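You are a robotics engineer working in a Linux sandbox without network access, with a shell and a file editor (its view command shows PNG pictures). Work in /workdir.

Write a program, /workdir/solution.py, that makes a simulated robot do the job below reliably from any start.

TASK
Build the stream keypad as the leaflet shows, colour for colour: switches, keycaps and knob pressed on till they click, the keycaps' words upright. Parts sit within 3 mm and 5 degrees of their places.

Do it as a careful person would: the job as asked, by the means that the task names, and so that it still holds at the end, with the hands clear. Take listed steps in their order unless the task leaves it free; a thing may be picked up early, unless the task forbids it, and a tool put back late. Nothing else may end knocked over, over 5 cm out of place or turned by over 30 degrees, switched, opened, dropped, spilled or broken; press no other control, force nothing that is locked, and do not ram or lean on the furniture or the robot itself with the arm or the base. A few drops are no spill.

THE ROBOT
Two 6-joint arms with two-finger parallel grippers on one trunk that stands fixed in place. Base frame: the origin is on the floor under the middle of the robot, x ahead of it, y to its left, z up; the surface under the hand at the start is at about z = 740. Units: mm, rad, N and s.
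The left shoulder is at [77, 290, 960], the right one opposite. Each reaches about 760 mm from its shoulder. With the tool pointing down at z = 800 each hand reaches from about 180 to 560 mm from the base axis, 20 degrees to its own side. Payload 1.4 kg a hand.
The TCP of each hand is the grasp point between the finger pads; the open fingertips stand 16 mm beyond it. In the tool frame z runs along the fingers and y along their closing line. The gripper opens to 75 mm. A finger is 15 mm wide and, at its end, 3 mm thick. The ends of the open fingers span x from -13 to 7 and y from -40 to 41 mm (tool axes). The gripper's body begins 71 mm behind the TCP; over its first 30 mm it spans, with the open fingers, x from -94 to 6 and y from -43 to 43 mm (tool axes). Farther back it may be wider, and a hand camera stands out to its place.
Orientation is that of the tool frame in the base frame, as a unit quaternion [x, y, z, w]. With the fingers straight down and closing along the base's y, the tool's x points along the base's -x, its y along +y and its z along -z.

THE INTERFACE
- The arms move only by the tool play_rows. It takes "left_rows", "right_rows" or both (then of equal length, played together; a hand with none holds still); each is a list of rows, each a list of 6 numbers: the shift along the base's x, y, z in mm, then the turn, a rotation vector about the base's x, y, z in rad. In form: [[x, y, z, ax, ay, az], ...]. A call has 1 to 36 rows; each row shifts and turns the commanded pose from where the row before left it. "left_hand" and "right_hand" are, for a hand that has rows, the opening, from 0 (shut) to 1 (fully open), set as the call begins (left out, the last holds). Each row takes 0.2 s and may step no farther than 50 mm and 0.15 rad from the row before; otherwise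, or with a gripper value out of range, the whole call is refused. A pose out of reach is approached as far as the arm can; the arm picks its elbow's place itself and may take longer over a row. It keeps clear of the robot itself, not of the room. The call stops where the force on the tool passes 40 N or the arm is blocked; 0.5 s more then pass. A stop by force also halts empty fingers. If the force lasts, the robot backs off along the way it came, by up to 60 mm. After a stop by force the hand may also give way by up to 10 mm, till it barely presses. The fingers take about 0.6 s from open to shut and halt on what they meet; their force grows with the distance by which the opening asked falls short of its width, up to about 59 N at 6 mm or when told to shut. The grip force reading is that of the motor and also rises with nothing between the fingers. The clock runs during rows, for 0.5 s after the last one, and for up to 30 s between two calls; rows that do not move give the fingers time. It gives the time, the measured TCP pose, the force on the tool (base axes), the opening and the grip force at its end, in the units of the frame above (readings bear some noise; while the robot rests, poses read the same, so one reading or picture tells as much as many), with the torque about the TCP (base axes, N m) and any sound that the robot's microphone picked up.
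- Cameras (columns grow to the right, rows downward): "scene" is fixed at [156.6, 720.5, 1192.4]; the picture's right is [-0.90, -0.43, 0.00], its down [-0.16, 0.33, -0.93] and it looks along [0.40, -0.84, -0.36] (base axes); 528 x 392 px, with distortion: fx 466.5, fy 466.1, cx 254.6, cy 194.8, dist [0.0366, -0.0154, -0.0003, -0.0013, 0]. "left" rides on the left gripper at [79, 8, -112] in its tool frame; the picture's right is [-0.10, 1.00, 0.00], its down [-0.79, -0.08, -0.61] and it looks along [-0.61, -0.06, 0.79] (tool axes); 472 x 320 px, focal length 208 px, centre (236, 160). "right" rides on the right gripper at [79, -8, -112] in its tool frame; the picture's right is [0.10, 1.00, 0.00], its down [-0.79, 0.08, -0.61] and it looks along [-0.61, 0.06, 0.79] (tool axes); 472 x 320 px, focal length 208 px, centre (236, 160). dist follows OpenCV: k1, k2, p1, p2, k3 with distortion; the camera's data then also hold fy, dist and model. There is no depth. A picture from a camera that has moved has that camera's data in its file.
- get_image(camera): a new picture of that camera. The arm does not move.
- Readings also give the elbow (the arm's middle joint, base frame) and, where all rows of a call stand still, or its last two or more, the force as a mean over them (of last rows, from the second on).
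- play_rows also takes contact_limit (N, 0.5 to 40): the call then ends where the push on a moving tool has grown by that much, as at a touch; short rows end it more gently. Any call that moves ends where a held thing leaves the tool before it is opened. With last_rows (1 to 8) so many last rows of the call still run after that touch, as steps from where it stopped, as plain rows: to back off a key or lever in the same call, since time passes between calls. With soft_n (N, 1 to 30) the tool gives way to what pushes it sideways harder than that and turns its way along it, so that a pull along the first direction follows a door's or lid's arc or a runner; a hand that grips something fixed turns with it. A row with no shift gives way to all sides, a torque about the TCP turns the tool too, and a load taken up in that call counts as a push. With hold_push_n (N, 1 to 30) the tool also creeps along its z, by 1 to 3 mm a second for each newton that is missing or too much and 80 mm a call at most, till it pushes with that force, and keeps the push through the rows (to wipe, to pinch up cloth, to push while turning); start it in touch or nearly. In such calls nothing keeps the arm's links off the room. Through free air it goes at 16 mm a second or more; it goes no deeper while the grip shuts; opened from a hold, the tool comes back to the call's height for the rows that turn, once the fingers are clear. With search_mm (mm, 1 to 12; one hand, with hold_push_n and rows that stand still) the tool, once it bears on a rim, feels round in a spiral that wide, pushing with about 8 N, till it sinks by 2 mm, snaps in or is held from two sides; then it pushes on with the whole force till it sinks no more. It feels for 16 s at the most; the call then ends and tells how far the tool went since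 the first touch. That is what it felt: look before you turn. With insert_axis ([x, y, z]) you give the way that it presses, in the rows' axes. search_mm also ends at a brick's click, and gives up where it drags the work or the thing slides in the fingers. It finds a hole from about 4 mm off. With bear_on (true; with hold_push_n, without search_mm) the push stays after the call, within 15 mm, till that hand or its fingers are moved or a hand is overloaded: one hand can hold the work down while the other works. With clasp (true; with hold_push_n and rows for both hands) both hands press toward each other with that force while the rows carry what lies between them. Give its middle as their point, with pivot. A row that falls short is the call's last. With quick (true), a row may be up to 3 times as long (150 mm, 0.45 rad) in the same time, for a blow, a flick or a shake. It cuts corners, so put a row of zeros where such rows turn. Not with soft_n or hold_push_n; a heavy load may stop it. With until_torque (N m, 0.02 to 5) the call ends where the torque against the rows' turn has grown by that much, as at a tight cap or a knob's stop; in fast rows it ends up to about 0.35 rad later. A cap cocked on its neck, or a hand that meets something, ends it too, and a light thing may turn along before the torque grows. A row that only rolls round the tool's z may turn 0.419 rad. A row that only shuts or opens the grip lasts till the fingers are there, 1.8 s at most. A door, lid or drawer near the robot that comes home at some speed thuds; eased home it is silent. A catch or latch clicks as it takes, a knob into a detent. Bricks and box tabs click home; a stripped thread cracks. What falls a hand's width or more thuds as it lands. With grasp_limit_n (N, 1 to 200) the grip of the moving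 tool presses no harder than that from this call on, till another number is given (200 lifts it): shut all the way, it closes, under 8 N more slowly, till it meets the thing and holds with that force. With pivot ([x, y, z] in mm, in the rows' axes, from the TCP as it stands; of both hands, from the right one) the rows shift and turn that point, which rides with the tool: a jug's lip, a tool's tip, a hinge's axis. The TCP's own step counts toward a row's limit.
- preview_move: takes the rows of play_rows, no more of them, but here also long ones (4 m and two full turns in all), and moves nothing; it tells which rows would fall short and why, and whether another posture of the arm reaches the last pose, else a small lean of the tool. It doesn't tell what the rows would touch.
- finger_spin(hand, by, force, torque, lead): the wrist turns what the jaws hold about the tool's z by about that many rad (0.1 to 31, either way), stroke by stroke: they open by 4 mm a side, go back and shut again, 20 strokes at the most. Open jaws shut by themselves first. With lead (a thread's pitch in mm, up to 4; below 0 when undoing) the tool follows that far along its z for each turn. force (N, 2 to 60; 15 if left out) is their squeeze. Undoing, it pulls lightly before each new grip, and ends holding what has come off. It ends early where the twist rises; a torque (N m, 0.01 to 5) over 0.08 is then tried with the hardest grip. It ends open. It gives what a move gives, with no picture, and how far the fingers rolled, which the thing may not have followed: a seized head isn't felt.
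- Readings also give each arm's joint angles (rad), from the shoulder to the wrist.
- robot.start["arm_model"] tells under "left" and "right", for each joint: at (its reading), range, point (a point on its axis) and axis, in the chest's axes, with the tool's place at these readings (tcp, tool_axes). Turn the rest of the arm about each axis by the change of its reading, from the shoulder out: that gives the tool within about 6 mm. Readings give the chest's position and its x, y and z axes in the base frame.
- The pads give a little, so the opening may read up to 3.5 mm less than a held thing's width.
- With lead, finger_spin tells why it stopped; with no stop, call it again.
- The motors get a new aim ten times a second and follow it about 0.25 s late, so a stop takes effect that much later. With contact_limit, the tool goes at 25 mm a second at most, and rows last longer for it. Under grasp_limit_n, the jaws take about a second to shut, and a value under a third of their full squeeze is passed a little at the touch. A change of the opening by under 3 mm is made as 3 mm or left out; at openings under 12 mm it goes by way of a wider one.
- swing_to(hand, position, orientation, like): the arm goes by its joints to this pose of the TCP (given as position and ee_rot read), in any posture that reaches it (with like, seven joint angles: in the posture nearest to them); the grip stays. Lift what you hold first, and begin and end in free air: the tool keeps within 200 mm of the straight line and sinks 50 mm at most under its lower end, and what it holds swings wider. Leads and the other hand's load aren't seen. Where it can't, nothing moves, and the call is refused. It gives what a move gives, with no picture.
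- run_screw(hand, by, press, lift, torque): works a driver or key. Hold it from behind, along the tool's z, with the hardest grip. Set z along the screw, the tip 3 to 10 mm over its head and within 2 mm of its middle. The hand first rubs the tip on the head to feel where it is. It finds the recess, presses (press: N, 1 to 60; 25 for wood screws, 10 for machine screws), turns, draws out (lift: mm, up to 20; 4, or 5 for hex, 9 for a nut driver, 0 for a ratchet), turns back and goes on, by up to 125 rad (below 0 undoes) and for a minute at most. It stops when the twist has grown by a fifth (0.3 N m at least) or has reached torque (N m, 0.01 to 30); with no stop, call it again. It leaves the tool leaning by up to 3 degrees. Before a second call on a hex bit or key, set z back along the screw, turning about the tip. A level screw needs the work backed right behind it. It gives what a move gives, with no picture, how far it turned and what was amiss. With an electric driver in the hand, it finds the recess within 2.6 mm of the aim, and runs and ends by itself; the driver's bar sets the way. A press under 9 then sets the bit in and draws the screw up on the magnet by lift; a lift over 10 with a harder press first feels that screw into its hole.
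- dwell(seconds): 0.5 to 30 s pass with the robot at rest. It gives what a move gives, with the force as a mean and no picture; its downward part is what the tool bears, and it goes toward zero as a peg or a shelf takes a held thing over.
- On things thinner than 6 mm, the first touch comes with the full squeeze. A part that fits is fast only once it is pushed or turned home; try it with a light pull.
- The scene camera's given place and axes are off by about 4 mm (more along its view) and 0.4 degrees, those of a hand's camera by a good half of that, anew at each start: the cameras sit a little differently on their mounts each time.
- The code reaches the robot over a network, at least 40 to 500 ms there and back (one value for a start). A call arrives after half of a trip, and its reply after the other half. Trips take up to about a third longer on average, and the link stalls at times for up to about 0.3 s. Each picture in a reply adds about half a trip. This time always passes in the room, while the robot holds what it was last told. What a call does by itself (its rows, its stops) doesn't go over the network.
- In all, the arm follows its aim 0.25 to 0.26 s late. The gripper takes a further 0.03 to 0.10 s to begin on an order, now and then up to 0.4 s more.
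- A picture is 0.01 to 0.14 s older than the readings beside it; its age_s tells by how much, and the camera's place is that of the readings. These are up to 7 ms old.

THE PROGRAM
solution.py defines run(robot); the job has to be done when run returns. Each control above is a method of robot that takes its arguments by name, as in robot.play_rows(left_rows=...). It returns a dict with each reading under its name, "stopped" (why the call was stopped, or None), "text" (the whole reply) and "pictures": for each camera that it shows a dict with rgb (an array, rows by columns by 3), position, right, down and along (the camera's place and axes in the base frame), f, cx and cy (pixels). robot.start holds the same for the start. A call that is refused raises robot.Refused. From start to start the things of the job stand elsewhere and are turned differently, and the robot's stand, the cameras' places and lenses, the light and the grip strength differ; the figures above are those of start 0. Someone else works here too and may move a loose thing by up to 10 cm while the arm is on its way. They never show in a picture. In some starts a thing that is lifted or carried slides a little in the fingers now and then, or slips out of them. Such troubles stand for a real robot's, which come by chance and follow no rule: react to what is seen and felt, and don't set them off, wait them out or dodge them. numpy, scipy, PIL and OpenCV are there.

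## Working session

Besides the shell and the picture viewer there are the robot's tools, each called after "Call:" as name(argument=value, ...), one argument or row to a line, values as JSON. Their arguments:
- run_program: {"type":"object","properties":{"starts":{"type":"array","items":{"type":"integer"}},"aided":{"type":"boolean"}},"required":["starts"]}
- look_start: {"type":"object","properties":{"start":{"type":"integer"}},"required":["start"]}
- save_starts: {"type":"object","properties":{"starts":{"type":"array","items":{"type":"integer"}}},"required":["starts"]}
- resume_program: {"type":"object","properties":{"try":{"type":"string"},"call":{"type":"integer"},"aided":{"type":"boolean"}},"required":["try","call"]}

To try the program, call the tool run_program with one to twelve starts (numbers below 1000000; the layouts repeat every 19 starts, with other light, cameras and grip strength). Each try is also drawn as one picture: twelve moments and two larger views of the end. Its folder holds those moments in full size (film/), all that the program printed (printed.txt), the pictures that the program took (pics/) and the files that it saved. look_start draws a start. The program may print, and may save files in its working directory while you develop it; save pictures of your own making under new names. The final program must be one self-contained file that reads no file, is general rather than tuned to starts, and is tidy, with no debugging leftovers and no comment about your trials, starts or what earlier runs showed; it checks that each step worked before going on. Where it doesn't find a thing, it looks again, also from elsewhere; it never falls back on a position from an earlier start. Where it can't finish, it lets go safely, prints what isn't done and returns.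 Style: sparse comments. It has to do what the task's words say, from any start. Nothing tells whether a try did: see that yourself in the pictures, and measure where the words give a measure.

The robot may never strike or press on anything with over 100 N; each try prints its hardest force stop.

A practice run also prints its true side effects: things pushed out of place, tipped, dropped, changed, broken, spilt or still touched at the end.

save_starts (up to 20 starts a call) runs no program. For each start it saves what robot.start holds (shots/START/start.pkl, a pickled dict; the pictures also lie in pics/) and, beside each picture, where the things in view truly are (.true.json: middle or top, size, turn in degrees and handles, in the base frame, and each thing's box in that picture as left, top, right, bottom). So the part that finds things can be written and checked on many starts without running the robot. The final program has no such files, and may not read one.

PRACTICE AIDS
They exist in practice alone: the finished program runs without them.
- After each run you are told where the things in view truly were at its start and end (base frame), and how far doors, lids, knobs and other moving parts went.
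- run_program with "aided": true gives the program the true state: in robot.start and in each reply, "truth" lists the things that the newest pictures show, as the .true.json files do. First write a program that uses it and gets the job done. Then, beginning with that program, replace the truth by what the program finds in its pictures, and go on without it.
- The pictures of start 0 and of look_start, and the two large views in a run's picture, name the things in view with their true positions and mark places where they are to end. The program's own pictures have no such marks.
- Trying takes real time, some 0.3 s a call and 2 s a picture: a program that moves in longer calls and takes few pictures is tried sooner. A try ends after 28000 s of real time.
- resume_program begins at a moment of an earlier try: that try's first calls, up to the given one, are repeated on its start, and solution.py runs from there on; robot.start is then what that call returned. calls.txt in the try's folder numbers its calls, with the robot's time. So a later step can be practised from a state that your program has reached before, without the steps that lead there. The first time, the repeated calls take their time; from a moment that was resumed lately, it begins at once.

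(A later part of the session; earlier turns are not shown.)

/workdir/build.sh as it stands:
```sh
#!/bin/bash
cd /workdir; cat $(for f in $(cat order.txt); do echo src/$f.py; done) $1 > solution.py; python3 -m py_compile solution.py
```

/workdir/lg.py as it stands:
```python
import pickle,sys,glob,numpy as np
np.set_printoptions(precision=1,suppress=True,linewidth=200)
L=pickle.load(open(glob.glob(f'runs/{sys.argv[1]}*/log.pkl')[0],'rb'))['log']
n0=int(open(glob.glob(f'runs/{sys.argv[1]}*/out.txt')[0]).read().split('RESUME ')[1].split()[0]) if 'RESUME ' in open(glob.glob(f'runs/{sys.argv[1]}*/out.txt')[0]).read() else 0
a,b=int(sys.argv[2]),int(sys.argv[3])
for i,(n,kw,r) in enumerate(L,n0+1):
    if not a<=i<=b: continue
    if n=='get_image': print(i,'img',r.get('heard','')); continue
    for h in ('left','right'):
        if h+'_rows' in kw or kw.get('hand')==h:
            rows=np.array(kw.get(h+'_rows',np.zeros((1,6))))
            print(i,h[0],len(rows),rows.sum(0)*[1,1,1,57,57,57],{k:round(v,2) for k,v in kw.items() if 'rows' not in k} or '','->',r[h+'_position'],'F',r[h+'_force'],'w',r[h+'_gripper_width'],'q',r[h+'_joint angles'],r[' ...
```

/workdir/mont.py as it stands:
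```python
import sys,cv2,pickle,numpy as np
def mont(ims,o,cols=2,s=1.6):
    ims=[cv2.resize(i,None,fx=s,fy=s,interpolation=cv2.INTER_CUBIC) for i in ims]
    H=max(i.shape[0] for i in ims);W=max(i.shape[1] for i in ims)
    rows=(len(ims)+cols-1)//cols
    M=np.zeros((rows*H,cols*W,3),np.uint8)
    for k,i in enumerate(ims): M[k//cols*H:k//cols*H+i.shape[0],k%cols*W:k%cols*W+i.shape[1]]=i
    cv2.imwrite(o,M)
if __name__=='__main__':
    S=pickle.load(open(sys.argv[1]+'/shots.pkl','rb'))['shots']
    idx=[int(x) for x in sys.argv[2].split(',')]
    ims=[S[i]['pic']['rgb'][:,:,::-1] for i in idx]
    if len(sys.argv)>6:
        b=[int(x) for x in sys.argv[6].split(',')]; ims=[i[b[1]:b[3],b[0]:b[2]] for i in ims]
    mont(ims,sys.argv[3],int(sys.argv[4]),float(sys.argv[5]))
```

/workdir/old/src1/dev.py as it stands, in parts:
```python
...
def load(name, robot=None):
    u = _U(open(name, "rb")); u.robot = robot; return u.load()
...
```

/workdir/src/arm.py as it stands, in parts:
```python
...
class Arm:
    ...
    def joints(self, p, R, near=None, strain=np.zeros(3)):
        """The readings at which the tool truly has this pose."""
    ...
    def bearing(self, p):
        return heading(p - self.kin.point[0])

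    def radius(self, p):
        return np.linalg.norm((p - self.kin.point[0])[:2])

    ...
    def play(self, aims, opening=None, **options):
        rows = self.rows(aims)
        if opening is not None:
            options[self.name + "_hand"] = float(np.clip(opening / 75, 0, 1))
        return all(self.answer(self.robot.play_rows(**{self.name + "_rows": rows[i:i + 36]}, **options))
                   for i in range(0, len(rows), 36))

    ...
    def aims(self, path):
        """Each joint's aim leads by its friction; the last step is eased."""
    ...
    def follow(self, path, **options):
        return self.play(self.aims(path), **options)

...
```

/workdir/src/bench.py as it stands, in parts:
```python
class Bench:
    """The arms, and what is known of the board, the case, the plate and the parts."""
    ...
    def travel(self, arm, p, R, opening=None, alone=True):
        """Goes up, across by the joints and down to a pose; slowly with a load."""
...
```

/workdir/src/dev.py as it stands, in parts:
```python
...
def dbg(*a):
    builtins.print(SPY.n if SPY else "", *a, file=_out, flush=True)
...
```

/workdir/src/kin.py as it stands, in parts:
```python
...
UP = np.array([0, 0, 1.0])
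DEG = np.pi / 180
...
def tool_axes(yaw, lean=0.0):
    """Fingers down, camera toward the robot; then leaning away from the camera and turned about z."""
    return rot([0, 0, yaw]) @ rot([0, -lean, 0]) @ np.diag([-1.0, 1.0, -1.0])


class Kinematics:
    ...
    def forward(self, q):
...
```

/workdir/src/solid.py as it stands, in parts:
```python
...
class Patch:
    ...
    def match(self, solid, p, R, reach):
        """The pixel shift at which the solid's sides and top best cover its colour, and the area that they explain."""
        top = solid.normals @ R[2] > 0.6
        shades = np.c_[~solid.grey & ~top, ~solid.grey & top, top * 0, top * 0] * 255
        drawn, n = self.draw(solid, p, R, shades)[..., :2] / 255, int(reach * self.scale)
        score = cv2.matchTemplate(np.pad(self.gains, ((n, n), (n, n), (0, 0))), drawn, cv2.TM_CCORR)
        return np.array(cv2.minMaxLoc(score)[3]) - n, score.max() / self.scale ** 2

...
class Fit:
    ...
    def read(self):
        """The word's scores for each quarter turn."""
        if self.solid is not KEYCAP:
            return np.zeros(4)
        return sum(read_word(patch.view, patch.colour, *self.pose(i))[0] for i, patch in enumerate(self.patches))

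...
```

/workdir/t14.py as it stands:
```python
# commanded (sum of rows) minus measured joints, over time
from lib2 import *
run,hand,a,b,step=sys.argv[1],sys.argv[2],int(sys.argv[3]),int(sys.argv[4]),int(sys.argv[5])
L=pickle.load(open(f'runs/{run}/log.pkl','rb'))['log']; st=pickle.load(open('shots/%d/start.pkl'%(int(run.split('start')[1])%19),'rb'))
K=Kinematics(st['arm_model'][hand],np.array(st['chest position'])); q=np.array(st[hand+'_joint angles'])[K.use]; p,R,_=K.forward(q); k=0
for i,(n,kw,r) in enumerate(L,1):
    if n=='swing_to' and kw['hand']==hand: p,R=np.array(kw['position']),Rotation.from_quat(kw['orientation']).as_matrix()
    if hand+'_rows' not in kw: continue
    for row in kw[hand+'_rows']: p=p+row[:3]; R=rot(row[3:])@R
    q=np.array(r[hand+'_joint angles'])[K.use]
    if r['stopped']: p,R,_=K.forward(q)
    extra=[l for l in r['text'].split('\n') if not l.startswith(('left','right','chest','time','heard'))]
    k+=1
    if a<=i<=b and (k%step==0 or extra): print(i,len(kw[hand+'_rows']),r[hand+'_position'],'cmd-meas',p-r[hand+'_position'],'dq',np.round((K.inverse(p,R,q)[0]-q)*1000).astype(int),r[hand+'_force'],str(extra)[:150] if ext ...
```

```bash
cd /workdir && ls runs | tail -8 && sed -n 1,75p runs/042_start0/out.txt | cut -c1-230
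```

```text
041_start18
041_start23
041_start25
041_start31
042_start0
042_start12
042_start2
042_start4
24 find plate 0.82 [712.9 -27.  757. ] [ -0.   0. -91.] False [([717.0, -20.0, 759.0], -90.0, 0)]
24 find plate 0.82 [713.3 -27.5 757. ] [ -0.    0.  -91.1] False [([717.0, -20.0, 759.0], -90.0, 0)]
24   noted white [416. 135.   0.] 0.88
24   noted red [ 524. -270.    0.] 0.83
24   noted red [ 413. -210.    0.] 0.80
24   noted orange [377. -75.   0.] 0.95
24   noted orange [413.  -3.   0.] 0.93
24   noted yellow [533. 162.   0.] 0.96
24   noted yellow [374.  87.   0.] 0.93
24   noted green [ 443. -153.    0.] 0.73
24   noted green [ 467. -231.    0.] 0.68
24   noted teal [ 359. -156.    0.] 0.90
24   noted blue [458. 210.   0.] 0.75
24   noted blue [443.  57.   0.] 0.59
24   noted purple [488. -21.   0.] 0.76
24 CKPT start 24 cpu 11
24 case goal [511.2 -25.2  -1.6] from [622.5 -26.8  -1.6] [('purple', array([488., -21., 749.]))]
27   seen purple switch right [488.7 -22.9 749. ] areas [265.] margin 66  | ERR [-0.  0.] dyaw -0 tilt 0/0
29   seen purple switch right [488.1 -24.4 749. ] areas [268. 254.] margin 214  | ERR [ 0.4 -0.4] dyaw -1 tilt 0/0
29 plan purple switch cost 2.9 right via rest opening 25.3 hold [ 2.  -0.  22.1] tool z [ 0.2  0.  -1. ] yaw 4
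33   track [0.6 1.  0. ] 0.4 area 139  [(236, 236), (27, 16)] | ERR [0.7 0.4] dyaw -0 tilt 0/0
35   track [-0.6 -0.3  0. ] 0.3 area 133  [(206, 204), (16, 6)] | ERR [0.1 0.2] dyaw 0 tilt 0/0
35   hover 24 [-4.  -0.4 -6.6] [1.4 0.9 1.6]
37   track [ 0.2 -0.   0. ] -1.7 area 146  [(218, 218), (26, 13)] | ERR [0.3 0.1] dyaw -2 tilt 0/0
37   hover 18 [ 0.6 -0.1  2.4] [0.5 0.5 1.5]
39   track [-0.6  0.2  0. ] 1.2 area 122  [(200, 196), (13, 4)] | ERR [-0.3  0.3] dyaw -0 tilt 0/0
39   hover 18 [-2.6 -1.1 -3.3] [-4.3 -2.1  1.3]
41   track [ 0.2 -0.1  0. ] -0.6 area 132  [(212, 211), (17, 5)] | ERR [-0.2  0.2] dyaw -1 tilt 0/0
41   hover 18 [-0.8  0.5 -0.8] [0.4 1.1 1.3]
42   at part [0.8 1.3 3.3] [-0.5  0.1  1.3]
43   gripped 12.9 [-1.2 -0.5  1.9]
44   track [-0.4 -0.   0. ] -0.0 area 92  [(164, 141), (9, 0)] | ERR [-0.6  0.2] dyaw 0 tilt 0/0
44   hold [ 3.4 -0.1 23.8] planned [ 2.  -0.  22.1] turn [0.  0.2 0. ] {'board': (164, 141), 'case': (9, 0)}
44   lost purple [487.5 -23.6 749. ]
45 put [339.6 -20.2 764.1] tool z [ 0.1  0.1 -1. ] part z [0. 0. 1.]
49   put at [0.9 0.5 0.5] [-0.4  0.   4.5]
53 post grip left cost 0.6 [619.   67.7 786.4] lean 33
53 post grip right cost 0.2 [ 617.2 -118.   788.3] lean 27
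59   hover 18 [ 1.6  1.4 -0.7] [-1.5 -0.3  0.8]
61   hover 12 [1.3 0.2 1.1] [ 0.6 -0.3  0.8]
63   hover 12 [-2.9  1.2 -4. ] [-3.3 -0.4  1.4]
65   hover 12 [-0.8  0.4 -1.9] [-3.5  1.   1.7]
67   hover 12 [ 2.7 -0.7  3.6] [-0.6 -0.3  2.4]
69 post 4.3 [1.8 0.7 0.5] [-1.3 -0.   2.7]
73   hover 18 [-1.5 -2.2 -9.5] [1.2 1.9 1.8]
75   hover 12 [1.7 0.1 1.2] [0.5 0.2 1. ]
77   hover 12 [ -3.5  -0.5 -10.2] [ 2.4  1.4 -0.2]
79   hover 12 [1.3 0.5 4.6] [1.2 1.4 1.7]
81   hover 12 [-4.7 -2.  -9.4] [-0.5  0.3  1.2]
83 post 0.0 [ 3.5  0.8 10.1] [-1.6 -0.2  1.3]
83 TROUBLE the right hand missed its post on the case ['    self.drag_case(goal)', '    raise Trouble("the %s hand missed its post on the case" % arm.name)']
87 case goal [510.2 -27.3  -1.6] from [621.3 -29.2  -1.6] []
91 post grip left cost 0.6 [619.3  67.7 786.4] lean 33
91 post grip right cost 0.2 [ 617.7 -117.9  788.3] lean 27
99   hover 18 [0.9 0.6 0.6] [-0.2 -0.6  1.2]
101   hover 12 [ 0.5  0.2 -1. ] [ 0.2 -0.2  1.6]
103   hover 12 [0.  0.9 0.4] [-0.3 -0.7  1.2]
105 post 4.3 [-0.5  1.2 -1. ] [-3.2  1.1  3. ]
110   hover 18 [ 1.5 -3.  -7.3] [2.1 1.7 0.7]
112   hover 12 [ 2.2 -1.6  5.7] [-1.5  1.2  2.2]
114   hover 12 [-2.4 -1.8 -9.6] [1.9 1.1 0.1]
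116   hover 12 [0.1 0.1 3. ] [0.7 0.1 1.6]
118   hover 12 [1.4 0.9 3.6] [-0.5  0.3  1.9]
120 post 5.3 [-3.5 -0.9 -1.2] [-1.8  0.2  3.8]
121 dragged [-102.1    1.9    1.4] [(4.3, array([ 6. , -1.9, -3.7]), array([7.5, 0.7, 0.6])), (5.3, array([ 6. ,  1.2, -3.9]), array([ 7.1, -0.1, -0. ]))]
129 after drag [520.9 -27.4  -1.6] [617.  -29.   -1.6] [([526.0, -19.0, 766.0], -89.0, 0)] [([622.0, -20.0, 748.0], -90.0, 0)]
133 after drag [520.7 -27.5  -1.6] [616.9 -29.1  -1.6] [([526.0, -19.0, 766.0], -89.0, 0)] [([622.0, -20.0, 748.0], -90.0, 0)]
133 CKPT near 133 cpu 20
133 plate grip right cost 4.9 False lean 50
137   plate 0.75 [-1.1 -3.1 -0. ] [-0.  -0.   0.3] {'board': (100, 93), 'case': (0, 0)}
139   plate 0.78 [-0.  -0.1 -0. ] [-0.  -0.   0.1] {'board': (99, 88), 'case': (0, 0)}
139   hover 12 [-2.5  0.3 -3.2] [-1.6  0.3  1.3]
141   plate 0.59 [ 0.   1.2 -0. ] [ 0.  -0.  -0.5] {'board': (100, 86), 'case': (0, 0)}
141   hover 9 [-2.4 -1.4 -7.2] [-5.  -1.1  1.4]
143   plate 0.77 [-0.7 -1.3 -0. ] [-0.   0.   0.4] {'board': (97, 86), 'case': (0, 0)}
```

```bash
cd /workdir && python3 t14.py 042_start0 right 28 50 1; python3 t14.py 042_start0 right 68 122 1
```

```text
28 16 [481.5, 33.8, 796.3] cmd-meas [ -6.8   0.8 -12.8] dq [  5  12  28 -19 -11 -15] [-0.1, -0.3, 1.1] 
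30 20 [489.7, -12.3, 809.1] cmd-meas [ 2.8 -1.4  1.8] dq [-4 -4  2 -6  5  8] [4.4, 3.4, 0.2] 
31 3 [497.6, -8.2, 829.4] cmd-meas [ 1.  -2.1 13.8] dq [ -1 -37  20  -2   7 -17] [5.7, 4.0, -0.9] 
32 3 [485.3, -14.3, 804.9] cmd-meas [ 0.6 -0.8 -5.6] dq [ -1  22 -20   8   3 -11] [-1.0, -1.7, 0.7] 
34 11 [488.3, -10.6, 791.8] cmd-meas [ -2.1  -3.6 -10.3] dq [ -6  24  -5   2 -11 -15] [1.4, 0.9, 1.6] 
36 12 [493.0, -10.3, 794.7] cmd-meas [ -4.5  -4.1 -15.3] dq [ -4  30   4   0  -8 -11] [0.5, 0.5, 1.5] 
38 12 [489.5, -11.1, 788.9] cmd-meas [ -1.3  -3.3 -11.1] dq [-6 25 -1 -5 -8 -7] [-4.3, -2.1, 1.3] 
40 12 [491.4, -9.7, 791.6] cmd-meas [ -1.8  -3.9 -11.7] dq [ -7  29 -10   3 -11 -12] [0.4, 1.1, 1.3] 
42 11 [493.1, -9.1, 777.8] cmd-meas [ -3.2  -5.  -15.4] dq [ -9  30   2  -5 -10 -11] [-0.5, 0.1, 1.3] 
43 4 [492.8, -10.0, 775.8] cmd-meas [ -2.9  -4.1 -13.4] dq [ -7  30  -5  -1 -10 -11] [-1.4, -0.9, 2.7] 
45 9 [490.5, -8.3, 801.9] cmd-meas [ 5.3  5.6 21.4] dq [  4 -29 -24  13   3   6] [0.5, 0.2, -2.5] 
46 26 [342.0, -5.2, 796.5] cmd-meas [-4.7 -0.2 -8.7] dq [ 6 22  4 -6 -6 -9] [-0.4, 0.8, 1.0] 
48 11 [345.4, -2.9, 777.0] cmd-meas [ -3.9  -5.5 -10.4] dq [ -6  20  13 -10  -7 -11] [-1.5, 0.0, 2.1] 
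49 11 [343.3, -5.5, 767.1] cmd-meas [ -3.7  -4.8 -10.8] dq [ -5  22  13 -13  -5  -7] [-0.4, 0.0, 4.5] 
50 4 [343.1, -4.5, 767.6] cmd-meas [ -3.5  -5.8 -11.3] dq [ -7  24  14 -15  -6  -7] [0.3, 1.0, 0.6] 
70 16 [623.0, -98.2, 831.7] cmd-meas [ 2.1 -1.9  4.4] dq [-3 -9  6 -6  6  6] [-2.5, -0.5, -0.2] 
72 11 [625.6, -108.8, 803.3] cmd-meas [-1.1 -3.1 -8.8] dq [ -5  13   7  -7  -7 -13] [1.2, 1.9, 1.8] 
74 13 [628.5, -106.4, 807.6] cmd-meas [ -3.4  -3.6 -13.7] dq [ -4  23   2  -1  -6 -12] [0.5, 0.2, 1.0] 
76 13 [623.6, -107.1, 796.8] cmd-meas [ 0.3 -2.9 -3.8] dq [ -7   7   1  -4  -6 -12] [2.4, 1.4, -0.2] 
78 13 [627.9, -106.1, 811.5] cmd-meas [ -1.8  -3.6 -11.9] dq [ -7  23  -3   1  -6 -11] [1.2, 1.4, 1.7] 
80 11 [622.3, -108.7, 797.8] cmd-meas [ 2.9 -1.3 -1.2] dq [ -4  11 -14  -1  -4 -11] [-0.5, 0.3, 1.2] 
82 13 [629.8, -105.5, 806.8] cmd-meas [ -1.7  -3.3 -16. ] dq [ -6  40 -22   8  -9 -12] [-1.2, 0.4, 1.1] 
83 4 [630.3, -105.6, 806.0] cmd-meas [ -2.2  -3.2 -15.2] dq [ -4  38 -22  10  -2 -10] [-0.1, -0.2, 0.9] 
86 4 [630.4, -106.0, 803.4] cmd-meas [ -2.3  -2.8 -12.6] dq [ -4  33 -24  15  -4 -10] [-7.0, -1.9, 1.3] 
87 9 [631.5, -102.6, 840.7] cmd-meas [ 1.3  2.8 19.9] dq [  5 -22 -25  26   8   4] [2.7, 0.7, -0.9] 
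89 9 [514.3, -12.8, 862.6] cmd-meas [ 0.8  0.9 12.6] dq [  2 -18 -13  15   8  13] [-1.1, -1.3, -2.3] 
90 3 [519.2, -15.2, 850.2] cmd-meas [  0.3  -1.  -10.3] dq [ -6  21   0 -10  -9   8] [-3.5, -0.6, 0.4] 
92 19 [274.7, -380.9, 946.2] cmd-meas [-3.5  2.  -0.8] dq [  0 -15  16  -4  -6  -8] [3.8, -0.6, 0.4] 
93 3 [273.8, -378.5, 941.2] cmd-meas [-1.4  1.7  0.1] dq [ 11 -17  15 -10   9  11] [2.4, -1.9, 0.9] 
106 16 [622.9, -96.6, 826.8] cmd-meas [ 5.4 -0.4 15.9] dq [ -2 -13 -28  13   5   7] [6.1, 1.4, -1.1] 
107 3 [628.0, -109.2, 831.0] cmd-meas [ -3.2  -5.7 -10.5] dq [ -5  23 -14  20   9  -8] [-2.5, -0.3, 0.7] 
109 11 [629.0, -109.6, 805.6] cmd-meas [ -1.8  -3.3 -10.1] dq [ -7  25 -13   9 -10 -10] [2.1, 1.7, 0.7] 
111 13 [629.2, -108.2, 812.1] cmd-meas [ -3.   -3.1 -18.2] dq [ -5  39 -12   4  -6 -10] [-1.5, 1.2, 2.2] 
113 11 [624.9, -108.4, 797.3] cmd-meas [-0.3 -1.9 -7.2] dq [ -4  23 -21   9  -6  -8] [1.9, 1.1, 0.1] 
115 13 [627.3, -106.5, 809.6] cmd-meas [ -2.1  -3.  -14.5] dq [ -6  32 -10   1  -7 -12] [0.7, 0.1, 1.6] 
117 13 [628.0, -105.7, 810.0] cmd-meas [ -2.9  -3.9 -16.9] dq [ -7  36 -14   9  -8 -12] [-0.5, 0.3, 1.9] 
119 11 [626.2, -107.1, 791.3] cmd-meas [ -2.3  -3.1 -12.6] dq [ -6  24  -4  -2 -11 -13] [1.3, 0.7, 3.4] 
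120 4 [623.3, -107.3, 793.0] cmd-meas [  0.6  -2.9 -14.3] dq [ -6  29  -4 -18  -2 -11] [-1.9, 0.4, 3.5] 
121 26 [520.7, -102.6, 794.9] cmd-meas [-0.3  4.7 17.6] dq [  9 -43   7  12   1   5] [6.0, 1.2, -3.9] 
```

```bash
cd /workdir && cat > t15.py <<'E'
# hover misses by run
import sys,re,glob,pickle,numpy as np
np.set_printoptions(precision=1,suppress=True,linewidth=200)
for d in sorted(glob.glob(f'runs/{sys.argv[1]}*')):
    L=pickle.load(open(d+'/log.pkl','rb'))['log']; txt=open(d+'/out.txt').read(); n0=int(txt.split('RESUME ')[1].split()[0]) if 'RESUME ' in txt else 0
    rows=[]; prev=None;k=0
    for l in txt.split('\n'):
        m=re.match(r'(\d+)\s+(hover \d+|at part) \[([^\]]*)\]',l)
        if m:
            n=int(m[1]); j=n-n0-1
            while L[j][0]!='play_rows': j-=1
            h='left' if 'left_rows' in L[j][1] else 'right'; p=np.array(L[j][2][h+'_position'])
            k=k+1 if prev is not None and n-prev<=2 else 0; prev=n
            rows.append((h=='left',np.hypot(p[0]-77,abs(p[1])-290),k,m[2]=='at part',*map(float,m[3].split())))
    R=np.array(rows)
    for h in (1,0):
      for lo,hi in((0,400),(400,480),(480,540),(540,800)):
        s=(R[:,0]==h)&(R[:,1]>=lo)&(R[:,1]<hi)
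        print(d[5:],'L' if h else 'R',lo,' '.join(f'{nm}: n={t.sum():2d} {np.sqrt(np.median(R[t,4:]**2,0))*1.48 if t.any() else ""}' for nm,t in(('first',s&(R[:,2]==0)),('later',s&(R[:,2]>0)&(R[:,3]==0)),('part',s&(R[:,3]==1)))))
E
python3 t15.py 042
```

```text
042_start0 L 0 first: n= 4 [4.4 0.9 6.7] later: n= 9 [0.9 1.2 1.6] part: n= 4 [0.9 1.6 0.7]
042_start0 L 400 first: n=15 [5.2 2.5 5.8] later: n=48 [1.9 1.  1.5] part: n=15 [1.2 0.4 0.9]
042_start0 L 480 first: n= 4 [2.2 0.5 2.9] later: n=11 [1.5 0.7 1.2] part: n= 0 
042_start0 L 540 first: n= 2 [1.9 1.6 1. ] later: n= 6 [1.6 0.8 2.3] part: n= 0 
042_start0 R 0 first: n=14 [3.7 2.1 4. ] later: n=55 [1.3 5.  2.1] part: n=17 [1.5 6.1 1.9]
042_start0 R 400 first: n=15 [5.6 1.3 3.1] later: n=40 [2.7 1.3 5.6] part: n= 9 [2.1 1.8 7. ]
042_start0 R 480 first: n=12 [2.3 1.1 7.7] later: n=35 [1.5 1.  4.3] part: n= 1 [1.2 1.9 4.9]
042_start0 R 540 first: n= 4 [2.2 2.4 8.3] later: n=13 [2.1 1.3 5.3] part: n= 0 
042_start12 L 0 first: n= 3 [1.5 3.7 1.2] later: n=10 [0.8 3.6 4.5] part: n= 3 [3.  1.8 1.9]
042_start12 L 400 first: n= 9 [2.1 2.1 1.3] later: n=36 [ 3.3  1.  10.6] part: n= 9 [4.3 2.2 9.3]
042_start12 L 480 first: n= 6 [1.8 2.2 2.7] later: n=17 [0.7 0.4 7. ] part: n= 0 
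042_start12 L 540 first: n= 3 [4.1 4.1 8. ] later: n= 9 [2.8 1.9 1.6] part: n= 0 
042_start12 R 0 first: n= 6 [2.4 1.5 3.5] later: n=19 [2.2 1.5 3. ] part: n= 6 [2.8 1.2 1.7]
042_start12 R 400 first: n= 1 [3.4 0.6 7.8] later: n= 1 [0.4 0.4 0.3] part: n= 1 [1.8 0.1 2.2]
042_start12 R 480 first: n= 9 [0.7 1.  4.3] later: n=24 [1.  0.9 2.2] part: n= 2 [ 5.3  0.4 10.2]
042_start12 R 540 first: n= 1 [3.7 4.1 4.9] later: n= 1 [1.  0.9 0. ] part: n= 0 
042_start2 L 0 first: n=22 [3.6 0.7 3.8] later: n=40 [1.  0.4 0.9] part: n=21 [0.3 0.4 0.6]
042_start2 L 400 first: n= 9 [1.3 0.7 1.6] later: n=21 [1.  0.4 1.6] part: n= 5 [1.  0.6 1.9]
042_start2 L 480 first: n=17 [1.  0.9 2.1] later: n=35 [0.9 0.4 1.2] part: n= 1 [1.  1.  0.9]
042_start2 L 540 first: n= 3 [3.4 5.  7.1] later: n=10 [2.9 1.6 4.1] part: n= 0 
042_start2 R 0 first: n= 1 [4.1 2.2 3.7] later: n= 2 [1.6 0.6 1.2] part: n= 1 [0.3 0.7 1.3]
042_start2 R 400 first: n= 2 [3.6 4.1 4.5] later: n= 7 [0.9 1.3 3.1] part: n= 1 [0.3 0.9 0.1]
042_start2 R 480 first: n= 4 [1.2 4.1 3.4] later: n= 9 [0.9 1.  1.3] part: n= 1 [1.  0.3 1.8]
042_start2 R 540 first: n= 3 [4.4 5.  2.8] later: n= 7 [0.4 2.5 1.6] part: n= 2 [0.3 0.6 1.6]
042_start4 L 0 first: n=25 [2.8 1.  1.3] later: n=32 [0.7 0.6 0.7] part: n=20 [0.5 0.6 0.4]
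042_start4 L 400 first: n=14 [1.3 0.7 1.5] later: n=16 [1.1 0.4 1.1] part: n= 2 [0.6 0.1 0.2]
042_start4 L 480 first: n= 0  later: n= 0  part: n= 0 
042_start4 L 540 first: n= 1 [1.2 0.9 0.3] later: n= 3 [0.7 0.4 1.8] part: n= 0 
042_start4 R 0 first: n= 7 [5.9 1.  3.6] later: n=13 [1. 1. 1.] part: n= 7 [0.6 0.6 0.7]
042_start4 R 400 first: n=10 [1.9 1.2 2.2] later: n=14 [0.4 0.3 0.4] part: n= 1 [0.7 0.9 0.3]
042_start4 R 480 first: n= 1 [7.8 4.9 4.9] later: n= 3 [1.8 1.2 0.9] part: n= 0 
042_start4 R 540 first: n= 0  later: n= 0  part: n= 0 
```

```bash
cd /workdir && cat > t16.py <<'E'
# scatter of cmd-meas joints between successive landings
from lib2 import *
import re
for d in sorted(sum((glob.glob(f'runs/{a}*') for a in sys.argv[1:]),[])):
    try: L=pickle.load(open(d+'/log.pkl','rb'))['log']
    except Exception: continue
    txt=open(d+'/out.txt').read()
    if 'RESUME ' in txt: continue
    st=pickle.load(open('shots/%d/start.pkl'%(int(d.split('start')[1])%19),'rb'))
    hov={int(m[1])-1 for m in re.finditer(r'(?m)^(\d+)\s+hover',txt)}
    for hand in ('left','right'):
        K=Kinematics(st['arm_model'][hand],np.array(st['chest position'])); out=[]; prev=None
        for i,(n,kw,r) in enumerate(L,1):
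            if hand+'_rows' not in kw: continue
            q=np.array(r[hand+'_joint angles'])[K.use]
            if i in hov and prev and prev[0]==i-2 and prev[0] in hov:
                rows=np.array(kw[hand+'_rows']); J=K.forward(q)[2]
                e=np.linalg.solve(J,rows.sum(0))-(q-prev[1]); p=np.array(r[hand+'_position'])
                out.append([np.hypot(p[0]-77,abs(p[1])-290),*e*1000,*(J@e)[:3]])
            prev=(i,q)
        out=np.array(out)
        if len(out): print(d[5:],hand[0],' | '.join(f'n={s.sum():3d} dq {np.sqrt((out[s,1:5]**2).mean(0)/2)} xyz {np.sqrt((out[s,7:]**2).mean(0)/2)}' for s in (out[:,0]<480,out[:,0]>=480) if s.any()))
E
python3 t16.py 042 041 040 039 038 037
```

```text
Traceback (most recent call last):
  File "/workdir/t16.py", line 15, in <module>
    q=np.array(r[hand+'_joint angles'])[K.use]
               ~^^^^^^^^^^^^^^^^^^^^^^
KeyError: 'left_joint angles'
```

```bash
cd /workdir && sed -i "s/if hand+'_rows' not in kw: continue/if hand+'_rows' not in kw or n!='play_rows': continue/" t16.py && python3 t16.py 042 041 040 039 038 037
```

```text
039_start12 l n=  8 dq [ 1.7  8.9 18.4 15.4] xyz [1.5 0.8 1.2]
039_start12 r n=  8 dq [0.9 4.  5.8 4.9] xyz [0.3 0.6 0.9]
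039_start4 l n= 85 dq [1.4 2.4 4.5 4.4] xyz [0.5 0.7 0.7] | n=  4 dq [1.1 4.5 6.  5.5] xyz [1.1 0.4 1.8]
039_start4 r n= 21 dq [1.3 2.8 3.7 5.1] xyz [0.5 1.1 1.1] | n=  3 dq [1.1 2.3 2.3 2.4] xyz [0.7 0.6 1. ]
042_start0 l n= 57 dq [1.4 2.4 3.7 4.7] xyz [0.8 0.8 1.1] | n= 17 dq [ 1.2  5.4 10.4  7.5] xyz [1.  0.5 1.4]
042_start0 r n= 95 dq [1.3 2.3 3.4 3.9] xyz [0.6 0.5 0.8] | n= 48 dq [1.3 6.8 6.5 5. ] xyz [1.4 0.8 4.2]
042_start12 l n= 46 dq [1.2 2.8 3.6 4.1] xyz [0.6 0.6 1.1] | n= 26 dq [ 1.1  6.5 11.1  9.1] xyz [0.9 0.5 2.1]
042_start12 r n= 20 dq [1.3 1.7 3.3 3.9] xyz [0.6 1.  1. ] | n= 25 dq [1.1 3.4 6.1 5.6] xyz [0.6 0.6 1.3]
042_start2 l n= 61 dq [1.1 2.  4.5 4.3] xyz [0.6 0.4 0.9] | n= 45 dq [1.  8.3 8.8 5.4] xyz [1.3 0.6 3.5]
042_start2 r n=  9 dq [ 1.9  6.8 11.   6.4] xyz [0.9 0.5 1.8] | n= 16 dq [1.3 3.1 6.  5.5] xyz [0.6 0.6 1. ]
042_start4 l n= 48 dq [1.3 2.7 4.7 4.6] xyz [0.6 0.6 0.8] | n=  3 dq [2.2 1.5 0.5 2. ] xyz [0.4 0.8 1. ]
042_start4 r n= 27 dq [1.2 3.1 5.2 5.3] xyz [0.5 0.6 0.6] | n=  3 dq [0.3 3.6 6.5 3.4] xyz [0.4 0.4 0.8]
```

```bash
cd /workdir && cat > x3.py <<'E'
def main(robot):
    B=Bench(robot); rng=np.random.default_rng(1)
    def land(arm,p,R,rise,prof,ease):
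        strain = -np.ones(3) * 0.008
        q = arm.joints(p, R, strain=strain); top = arm.joints(p + rise * UP, R, q, strain)
        side = np.array([0.01, 0, 0, 0, 0.012, 0.02])
        path=[arm.q, top, top + side, top + side, top + side / 3]+[q + (top - q) * k for k in prof]
        if ease: arm.follow(path)
        else: arm.play(arm.aims(path+[q])[:-2])
        return q
    V={'A':(16,(1,.7,.45,.22,0),1),'B':(32,(1,.7,.45,.22,0),1),'C':(32,(1,.75,.5,.25,0),0),'D':(16,(1,.5,0),0),'E':(16,(1,.4,0),1),'F':(24,(1,.6,.25,0),0),'G':(16,(1,0),0),'H':(48,(1,.75,.5,.3,.15,0),1)}
    arm=B.arms[1]
    for P,lean in (([620,-110,830],28),([510,-10,830],18),([430,-150,830],10)):
        P=np.array(P,float); R=tool_axes(arm.bearing(P)*.7,lean*DEG)
        B.travel(arm,P+30*UP,R); arm.bias*=0
        for k,v in V.items():
            E=[]
            for i in range(11):
                p=P+rng.normal(size=3)*[1.5,1,2]; q=land(arm,p,R,*v); J=arm.kin.forward(q)[2]
                E.append(np.r_[J[:3]@(arm.q-q),(arm.q-q)[1:4]*1000])
            E=np.array(E)[1:]
            dbg('r %.0f'%arm.radius(P),k,'mean',E.mean(0),'sd',E.std(0))
E
./build.sh x3.py
```

```text
(no output)
```

Call:
run_program(
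  starts=[0,2],
  aided=true,
)

```text
start 0: the program ran to its end; ended at 10 s after 5 calls; force stops 0; side effects: none; picture: runs/043_start0/film.png
truly, at the start (base frame, mm): keypad case middle [627.0, -20.0, 766.0], turned -90.0 degrees; switch plate middle [717.0, -20.0, 759.0], turned -90.0 degrees; keypad switch middle [530.0, -266.0, 757.0], turned -91.0 degrees; stream keycap middle [416.0, 138.0, 745.0], turned 162.0 degrees; keypad switch middle [377.0, 92.0, 748.0], turned 156.0 degrees; stream keycap middle [450.0, -149.0, 745.0], turned -4.0 degrees; keypad switch middle [447.0, 61.0, 747.0], turned 177.0 degrees; stream keycap middle [383.0, -72.0, 745.0], turned 47.0 degrees; keypad switch middle [475.0, -227.0, 757.0], turned 63.0 degrees; stream keycap middle [419.0, -207.0, 745.0], turned -124.0 degrees; keypad switch middle [494.0, -17.0, 757.0], turned -85.0 degrees; stream keycap middle [457.0, 214.0, 752.0], turned 47.0 degrees; keypad switch middle [418.0, 1.0, 748.0], turned -61.0 degrees; stream keycap middle [536.0, 167.0, 754.0], turned -118.0 degrees; volume knob middle [367.0, -153.0, 748.0], turned -178.0 degrees; keypad work board middle [622.0, -20.0, 748.0], turned -90.0 degrees
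truly, at the end (base frame, mm): keypad case middle [627.0, -20.0, 766.0], turned -90.0 degrees; switch plate middle [717.0, -20.0, 759.0], turned -90.0 degrees; keypad switch middle [530.0, -266.0, 757.0], turned -91.0 degrees; stream keycap middle [416.0, 138.0, 745.0], turned 162.0 degrees; keypad switch middle [377.0, 92.0, 748.0], turned 156.0 degrees; stream keycap middle [450.0, -149.0, 745.0], turned -4.0 degrees; keypad switch middle [447.0, 61.0, 747.0], turned 177.0 degrees; stream keycap middle [383.0, -72.0, 745.0], turned 47.0 degrees; keypad switch middle [475.0, -227.0, 757.0], turned 63.0 degrees; stream keycap middle [419.0, -207.0, 745.0], turned -124.0 degrees; stream keycap middle [457.0, 214.0, 752.0], turned 47.0 degrees; keypad switch middle [418.0, 1.0, 748.0], turned -61.0 degrees; stream keycap middle [536.0, 167.0, 754.0], turned -118.0 degrees; volume knob middle [367.0, -153.0, 748.0], turned -178.0 degrees; keypad work board middle [622.0, -20.0, 748.0], turned -90.0 degrees; keypad leaflet middle [905.0, 43.0, 873.0], turned -89.0 degrees

start 2: the program ran to its end; ended at 42 s after 15 calls; force stops 0; side effects: none; picture: runs/043_start2/film.png
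truly, at the start (base frame, mm): keypad case middle [627.0, 80.0, 766.0], turned -90.0 degrees; switch plate middle [717.0, 80.0, 759.0], turned -90.0 degrees; keypad switch middle [596.0, -167.0, 757.0], turned 50.0 degrees; stream keycap middle [428.0, 200.0, 745.0], turned -163.0 degrees; keypad switch middle [358.0, 62.0, 748.0], turned -147.0 degrees; stream keycap middle [418.0, -156.0, 745.0], turned -62.0 degrees; keypad switch middle [548.0, 308.0, 757.0], turned -30.0 degrees; stream keycap middle [550.0, 269.0, 754.0], turned 46.0 degrees; keypad switch middle [610.0, -124.0, 757.0], turned -152.0 degrees; stream keycap middle [608.0, -71.0, 754.0], turned -9.0 degrees; keypad switch middle [516.0, 78.0, 757.0], turned 0.0 degrees; stream keycap middle [489.0, 268.0, 754.0], turned -26.0 degrees; keypad switch middle [434.0, 39.0, 748.0], turned -45.0 degrees; stream keycap middle [453.0, 108.0, 751.0], turned -119.0 degrees; volume knob middle [492.0, -145.0, 757.0], turned 112.0 degrees; keypad work board middle [622.0, 80.0, 748.0], turned -90.0 degrees
truly, at the end (base frame, mm): keypad case middle [627.0, 80.0, 766.0], turned -90.0 degrees; switch plate middle [717.0, 80.0, 759.0], turned -90.0 degrees; keypad switch middle [596.0, -167.0, 757.0], turned 50.0 degrees; stream keycap middle [428.0, 200.0, 745.0], turned -163.0 degrees; keypad switch middle [358.0, 62.0, 748.0], turned -147.0 degrees; stream keycap middle [418.0, -156.0, 745.0], turned -62.0 degrees; keypad switch middle [548.0, 308.0, 757.0], turned -30.0 degrees; stream keycap middle [550.0, 269.0, 754.0], turned 46.0 degrees; keypad switch middle [610.0, -124.0, 757.0], turned -152.0 degrees; stream keycap middle [608.0, -71.0, 754.0], turned -9.0 degrees; stream keycap middle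 [489.0, 268.0, 754.0], turned -26.0 degrees; keypad switch middle [434.0, 39.0, 748.0], turned -45.0 degrees; stream keycap middle [453.0, 108.0, 751.0], turned -119.0 degrees; volume knob middle [492.0, -145.0, 757.0], turned 112.0 degrees; keypad work board middle [622.0, 80.0, 748.0], turned -90.0 degrees; keypad leaflet middle [907.0, 55.0, 873.0], turned -91.0 degrees
```

```bash
cd /workdir && cat runs/043_start0/out.txt runs/043_start2/out.txt; python3 lg.py 043_start0 1 6
```

```text
5 Traceback (most recent call last):
  File "solution.py", line 2001, in run
    main(SPY)
    ~~~~^^^^^
  File "solution.py", line 2020, in main
    B.travel(arm,P+30*UP,R); arm.bias*=0
    ~~~~~~~~^^^^^^^^^^^^^^^
  File "solution.py", line 1060, in travel
    arm.go(p, R, path + [end], opening=opening)
    ~~~~~~^^^^^^^^^^^^^^^^^^^^^^^^^^^^^^^^^^^^^
  File "solution.py", line 444, in go
    raise Trouble("the %s arm does not get to %s" % (self.name, np.round(p)))
<run_path>.Trouble: the right arm does not get to [ 620. -110.  860.]

15 r 591 A mean [ 0.5 -1.6  0.3  0.8 -2.9  2.6] sd [ 1.1  0.3  3.5  6.7 12.9  7.8]
15 Traceback (most recent call last):
  File "solution.py", line 2001, in run
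    main(SPY)
    ~~~~^^^^^
  File "solution.py", line 2024, in main
    p=P+rng.normal(size=3)*[1.5,1,2]; q=land(arm,p,R,*v); J=arm.kin.forward(q)[2]
                                        ~~~~^^^^^^^^^^^^
  File "solution.py", line 2010, in land
    q = arm.joints(p, R, strain=strain); top = arm.joints(p + rise * UP, R, q, strain)
                                               ~~~~~~~~~~^^^^^^^^^^^^^^^^^^^^^^^^^^^^^
  File "solution.py", line 344, in joints
    raise Trouble("the %s arm does not reach %s" % (self.name, np.round(p)))
<run_path>.Trouble: the right arm does not reach [ 623. -109.  863.]

1 l 10 [-46.3 246.6 -28.7   0.8  -0.3   0.2]  -> [257.7, 382.9, 942.8] F [3.0, 0.9, 0.3] w 74.9 q [-0.321, -0.051, 0.0, 2.025, 1.169, 1.583, -0.321]  
2 r 14 [ 316.2    9.9 -122.5    3.   -27.8   11.6]  -> [619.5, -111.8, 837.7] F [-0.3, 1.2, -0.7] w 74.9 q [0.332, 1.33, 0.0, 0.281, 1.073, 1.62, 0.091]  
3 r 3 [-0.6 10.7 37.3  1.7 -2.9 -0.3]  -> [628.2, -104.9, 878.9] F [0.5, 0.3, -0.1] w 74.9 q [0.337, 1.227, 0.0, 0.351, 1.021, 1.62, 0.096]  
4 r 3 [-15.1 -16.4 -48.9  -3.1   6.8   0.3]  -> [610.4, -115.0, 842.7] F [-3.8, -1.0, 0.5] w 74.9 q [0.332, 1.257, 0.0, 0.403, 1.052, 1.62, 0.093]  
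5 r 4 [20.7 17.1 58.6  3.  -8.6  0.9]  -> [629.1, -105.2, 886.1] F [1.3, 0.0, -1.3] w 74.9 q [0.337, 1.21, 0.0, 0.36, 1.016, 1.62, 0.089]  
```

```bash
cd /workdir && python3 - <<'E'
s=open('x3.py').read()
s=s.replace("(([620,-110,830],28),([510,-10,830],18),([430,-150,830],10))","(([628,-440,795],28),([565,-440,790],18),([460,-440,790],10))")
s=s.replace("B.travel(arm,P+30*UP,R); arm.bias*=0","with suppress(Trouble): B.travel(arm,P+30*UP,R)\n        arm.bias*=0")
s=s.replace("'H':(48,","'H':(40,").replace("p=P+rng.normal(size=3)*[1.5,1,2]; q=land(arm,p,R,*v); J=arm.kin.forward(q)[2]","p=P+rng.normal(size=3)*[1.5,1,2]\n                try: q=land(arm,p,R,*v); J=arm.kin.forward(q)[2]\n                except Trouble: q=arm.q; J=np.zeros((6,6))")
open('x3.py','w').write(s)
E
./build.sh x3.py
```

```text
(no output)
```

Call:
run_program(
  starts=[0,2],
  aided=true,
)

```text
start 0: the program ran to its end; ended at 754 s after 270 calls; force stops 0; side effects: none; picture: runs/044_start0/film.png
truly, at the start (base frame, mm): keypad case middle [627.0, -20.0, 766.0], turned -90.0 degrees; switch plate middle [717.0, -20.0, 759.0], turned -90.0 degrees; keypad switch middle [530.0, -266.0, 757.0], turned -91.0 degrees; stream keycap middle [416.0, 138.0, 745.0], turned 162.0 degrees; keypad switch middle [377.0, 92.0, 748.0], turned 156.0 degrees; stream keycap middle [450.0, -149.0, 745.0], turned -4.0 degrees; keypad switch middle [447.0, 61.0, 747.0], turned 177.0 degrees; stream keycap middle [383.0, -72.0, 745.0], turned 47.0 degrees; keypad switch middle [475.0, -227.0, 757.0], turned 63.0 degrees; stream keycap middle [419.0, -207.0, 745.0], turned -124.0 degrees; keypad switch middle [494.0, -17.0, 757.0], turned -85.0 degrees; stream keycap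 middle [457.0, 214.0, 752.0], turned 47.0 degrees; keypad switch middle [418.0, 1.0, 748.0], turned -61.0 degrees; stream keycap middle [536.0, 167.0, 754.0], turned -118.0 degrees; volume knob middle [367.0, -153.0, 748.0], turned -178.0 degrees; keypad work board middle [622.0, -20.0, 748.0], turned -90.0 degrees
truly, at the end (base frame, mm): keypad case middle [627.0, -20.0, 766.0], turned -90.0 degrees; switch plate middle [717.0, -20.0, 759.0], turned -90.0 degrees; keypad switch middle [530.0, -266.0, 757.0], turned -91.0 degrees; stream keycap middle [416.0, 138.0, 745.0], turned 162.0 degrees; keypad switch middle [377.0, 92.0, 748.0], turned 156.0 degrees; stream keycap middle [450.0, -149.0, 745.0], turned -4.0 degrees; keypad switch middle [447.0, 61.0, 747.0], turned 177.0 degrees; stream keycap middle [383.0, -72.0, 745.0], turned 47.0 degrees; keypad switch middle [475.0, -227.0, 757.0], turned 63.0 degrees; stream keycap middle [419.0, -207.0, 745.0], turned -124.0 degrees; stream keycap middle [457.0, 214.0, 752.0], turned 47.0 degrees; keypad switch middle [418.0, 1.0, 748.0], turned -61.0 degrees; stream keycap middle [536.0, 167.0, 754.0], turned -118.0 degrees; volume knob middle [367.0, -153.0, 748.0], turned -178.0 degrees; teal t-shirt middle [652.0, 420.0, 751.0], its own corners (two of the hem, then the upper outer ends) [[495.0, 374.0, 749.0], [495.0, 466.0, 750.0], [597.0, 520.0, 750.0], [597.0, 319.0, 750.0]], the middle of its top edge [469.0, 420.0, 742.0], 28% lying open; keypad work board middle [622.0, -20.0, 748.0], turned -90.0 degrees

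start 2: the program ran to its end; ended at 766 s after 271 calls; force stops 0; side effects: none; picture: runs/044_start2/film.png
truly, at the start (base frame, mm): keypad case middle [627.0, 80.0, 766.0], turned -90.0 degrees; switch plate middle [717.0, 80.0, 759.0], turned -90.0 degrees; keypad switch middle [596.0, -167.0, 757.0], turned 50.0 degrees; stream keycap middle [428.0, 200.0, 745.0], turned -163.0 degrees; keypad switch middle [358.0, 62.0, 748.0], turned -147.0 degrees; stream keycap middle [418.0, -156.0, 745.0], turned -62.0 degrees; keypad switch middle [548.0, 308.0, 757.0], turned -30.0 degrees; stream keycap middle [550.0, 269.0, 754.0], turned 46.0 degrees; keypad switch middle [610.0, -124.0, 757.0], turned -152.0 degrees; stream keycap middle [608.0, -71.0, 754.0], turned -9.0 degrees; keypad switch middle [516.0, 78.0, 757.0], turned 0.0 degrees; stream keycap middle [489.0, 268.0, 754.0], turned -26.0 degrees; keypad switch middle [434.0, 39.0, 748.0], turned -45.0 degrees; stream keycap middle [453.0, 108.0, 751.0], turned -119.0 degrees; volume knob middle [492.0, -145.0, 757.0], turned 112.0 degrees; keypad work board middle [622.0, 80.0, 748.0], turned -90.0 degrees
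truly, at the end (base frame, mm): keypad case middle [627.0, 80.0, 766.0], turned -90.0 degrees; switch plate middle [717.0, 80.0, 759.0], turned -90.0 degrees; keypad switch middle [596.0, -167.0, 757.0], turned 50.0 degrees; stream keycap middle [428.0, 200.0, 745.0], turned -163.0 degrees; keypad switch middle [358.0, 62.0, 748.0], turned -147.0 degrees; stream keycap middle [418.0, -156.0, 745.0], turned -62.0 degrees; keypad switch middle [548.0, 308.0, 757.0], turned -30.0 degrees; stream keycap middle [550.0, 269.0, 754.0], turned 46.0 degrees; keypad switch middle [610.0, -124.0, 757.0], turned -152.0 degrees; stream keycap middle [489.0, 268.0, 754.0], turned -26.0 degrees; keypad switch middle [434.0, 39.0, 748.0], turned -45.0 degrees; stream keycap middle [453.0, 108.0, 751.0], turned -119.0 degrees; volume knob middle [492.0, -145.0, 757.0], turned 112.0 degrees
```

```bash
cd /workdir && cat runs/044_start0/out.txt runs/044_start2/out.txt
```

```text
14 r 585 A mean [-1.5 -0.1 -5.   6.2  5.8 -5.1] sd [1.1 0.7 1.7 4.7 9.2 6.2]
25 r 585 B mean [-1.3 -0.5 -5.4  8.2  3.5 -5. ] sd [0.7 0.4 1.5 5.5 9.5 8.1]
36 r 585 C mean [-0.8 -0.9 -4.4  6.1  4.5 -7. ] sd [0.5 0.6 1.2 5.7 9.2 6.7]
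47 r 585 D mean [ -1.8  -0.2  -7.1   6.3  14.1 -13.3] sd [1.2 0.5 1.9 4.5 8.8 4.7]
58 r 585 E mean [ -1.8  -0.3  -6.    4.   14.6 -12.7] sd [ 1.1  0.3  1.   4.9 10.7  6.1]
69 r 585 F mean [ -1.3  -0.1  -5.2   0.9  18.1 -16.2] sd [ 0.6  0.5  1.3  5.8 10.8  7.3]
80 r 585 G mean [ -3.   -0.1  -7.    0.8  23.9 -16. ] sd [1.5 1.  2.9 4.  9.1 5.7]
91 r 585 H mean [ -0.9  -0.4  -4.6  -2.   22.7 -21.6] sd [0.7 0.5 1.7 4.6 9.9 7.3]
104 r 524 A mean [ -1.4  -0.6  -3.6  -1.5  17.6 -16.2] sd [1.5 0.6 1.8 3.5 9.5 6.7]
115 r 524 B mean [ -1.   -0.6  -3.3  -2.1  17.6 -17.2] sd [0.6 0.7 1.  2.4 5.  4.2]
126 r 524 C mean [ -0.9  -0.4  -3.1  -3.9  20.8 -19.9] sd [0.6 0.4 0.6 3.7 7.2 5.2]
137 r 524 D mean [ -2.8   0.4  -6.2   0.3  24.1 -18.6] sd [1.5 0.5 1.3 3.9 9.6 5.5]
148 r 524 E mean [ -1.5  -0.2  -4.6  -1.9  22.5 -20.7] sd [ 1.   0.6  1.1  5.9 10.8  6.1]
159 r 524 F mean [ -1.2   0.   -4.2  -2.2  21.7 -20.8] sd [0.6 0.5 0.6 2.9 5.9 4.3]
170 r 524 G mean [ -2.2   0.3  -5.3  -4.2  29.8 -25.3] sd [ 0.9  0.8  1.1  6.9 11.4  7.1]
181 r 524 H mean [ -0.8  -0.6  -3.1  -6.8  26.5 -25.6] sd [0.7 0.7 1.1 3.8 7.9 6.7]
193 r 424 A mean [ -0.3  -0.2  -1.3  -5.4  15.5 -17.9] sd [0.6 0.3 0.7 2.3 3.  2.8]
204 r 424 B mean [ -0.5  -0.7  -1.2  -8.3  20.4 -22.8] sd [0.2 0.4 0.6 1.8 2.8 2.6]
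215 r 424 C mean [ -1.2  -0.5  -2.1  -8.6  24.7 -26.2] sd [0.7 0.7 0.5 3.4 6.4 4.6]
226 r 424 D mean [ -2.3   0.1  -3.7  -6.4  28.2 -28.1] sd [0.6 0.6 0.8 2.7 5.6 5.1]
237 r 424 E mean [ -1.1  -0.4  -3.   -7.8  27.4 -30.9] sd [0.9 0.6 0.9 2.6 4.9 4.4]
248 r 424 F mean [ -1.5  -0.   -2.6 -10.6  30.9 -32.2] sd [1.3 0.9 1.  2.6 4.8 3.6]
259 r 424 G mean [ -3.3   1.   -4.   -9.   34.3 -30. ] sd [0.8 0.5 1.2 3.4 6.  5.1]
270 r 424 H mean [ -0.7  -0.5  -1.5 -12.3  29.  -32.2] sd [0.5 0.3 0.6 1.9 3.  2.6]
15 r 585 A mean [-2.2 -1.5 -4.3  5.3  4.4 -1.3] sd [0.8 0.5 1.1 2.3 5.3 4.4]
26 r 585 B mean [-1.7 -1.8 -3.7  5.7  1.6 -0.5] sd [0.7 0.4 0.9 2.6 6.2 4.1]
37 r 585 C mean [-2.2 -1.4 -4.7  7.4  1.6  0.6] sd [0.6 0.6 0.5 3.3 7.2 4.3]
48 r 585 D mean [-3.1 -1.4 -6.7  7.6  8.4 -3.8] sd [0.7 0.6 1.2 3.5 7.7 5.3]
59 r 585 E mean [-2.6 -1.3 -5.5  3.4 12.9 -8.1] sd [0.9 0.4 1.5 4.1 8.7 7. ]
70 r 585 F mean [ -2.4  -1.4  -5.3   2.3  14.9 -10.5] sd [0.4 0.5 0.6 3.3 6.7 6.1]
81 r 585 G mean [-4.  -1.1 -7.5  6.2 13.6 -4.7] sd [0.7 0.4 1.2 3.4 5.6 6.1]
92 r 585 H mean [-2.  -1.7 -4.2  2.  11.4 -7.9] sd [0.9 0.4 1.4 3.4 6.5 4.9]
105 r 524 A mean [-2.5 -1.2 -3.8  0.5 14.  -9.3] sd [1.  0.6 1.4 2.7 5.8 4.4]
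116 r 524 B mean [-2.3 -1.6 -3.3 -0.3 13.5 -9.4] sd [0.8 0.6 1.3 2.6 5.2 5.2]
127 r 524 C mean [ -2.2  -1.7  -3.2  -0.8  14.  -10.1] sd [0.3 0.5 0.5 2.8 5.8 5.1]
138 r 524 D mean [-4.  -0.6 -6.   2.4 18.2 -9.3] sd [0.8 0.4 0.9 4.  6.8 6.1]
149 r 524 E mean [ -2.9  -1.3  -5.    0.6  18.5 -13.3] sd [0.9 0.4 0.8 4.3 8.9 6.7]
160 r 524 F mean [-2.8 -1.3 -4.8  2.5 14.  -9.5] sd [0.4 0.3 0.5 2.3 4.7 4.4]
171 r 524 G mean [ -5.   -0.6  -7.5   1.7  25.5 -13.8] sd [0.8 0.6 1.4 4.7 7.3 5. ]
182 r 524 H mean [ -1.9  -1.7  -3.2  -4.5  21.7 -18. ] sd [0.4 0.2 0.7 2.7 5.3 4.3]
194 r 424 A mean [ -1.9  -1.1  -1.6  -5.1  16.6 -14.7] sd [0.6 0.4 0.6 2.  2.2 2. ]
205 r 424 B mean [ -1.4  -0.8  -1.3  -4.8  14.5 -13.5] sd [0.3 0.3 0.4 1.7 3.  3.1]
216 r 424 C mean [ -2.3  -0.7  -2.2  -6.1  21.1 -18.7] sd [0.5 0.3 0.2 2.4 4.1 3.1]
227 r 424 D mean [ -3.7  -0.5  -4.1  -3.   23.7 -18.9] sd [0.5 0.4 0.4 2.4 4.  3.2]
238 r 424 E mean [ -2.6  -0.6  -2.8  -5.6  22.5 -20. ] sd [0.5 0.3 0.3 1.7 3.  2.8]
249 r 424 F mean [ -2.3  -0.5  -2.3  -7.4  23.8 -21.7] sd [0.8 0.5 0.7 2.8 5.3 5.1]
260 r 424 G mean [ -5.    0.7  -5.1  -4.7  31.3 -22.6] sd [0.8 0.5 0.7 3.8 6.  3.7]
271 r 424 H mean [ -1.5  -1.1  -1.4  -7.4  19.8 -19.3] sd [0.3 0.3 0.2 1.6 2.7 2.1]
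```

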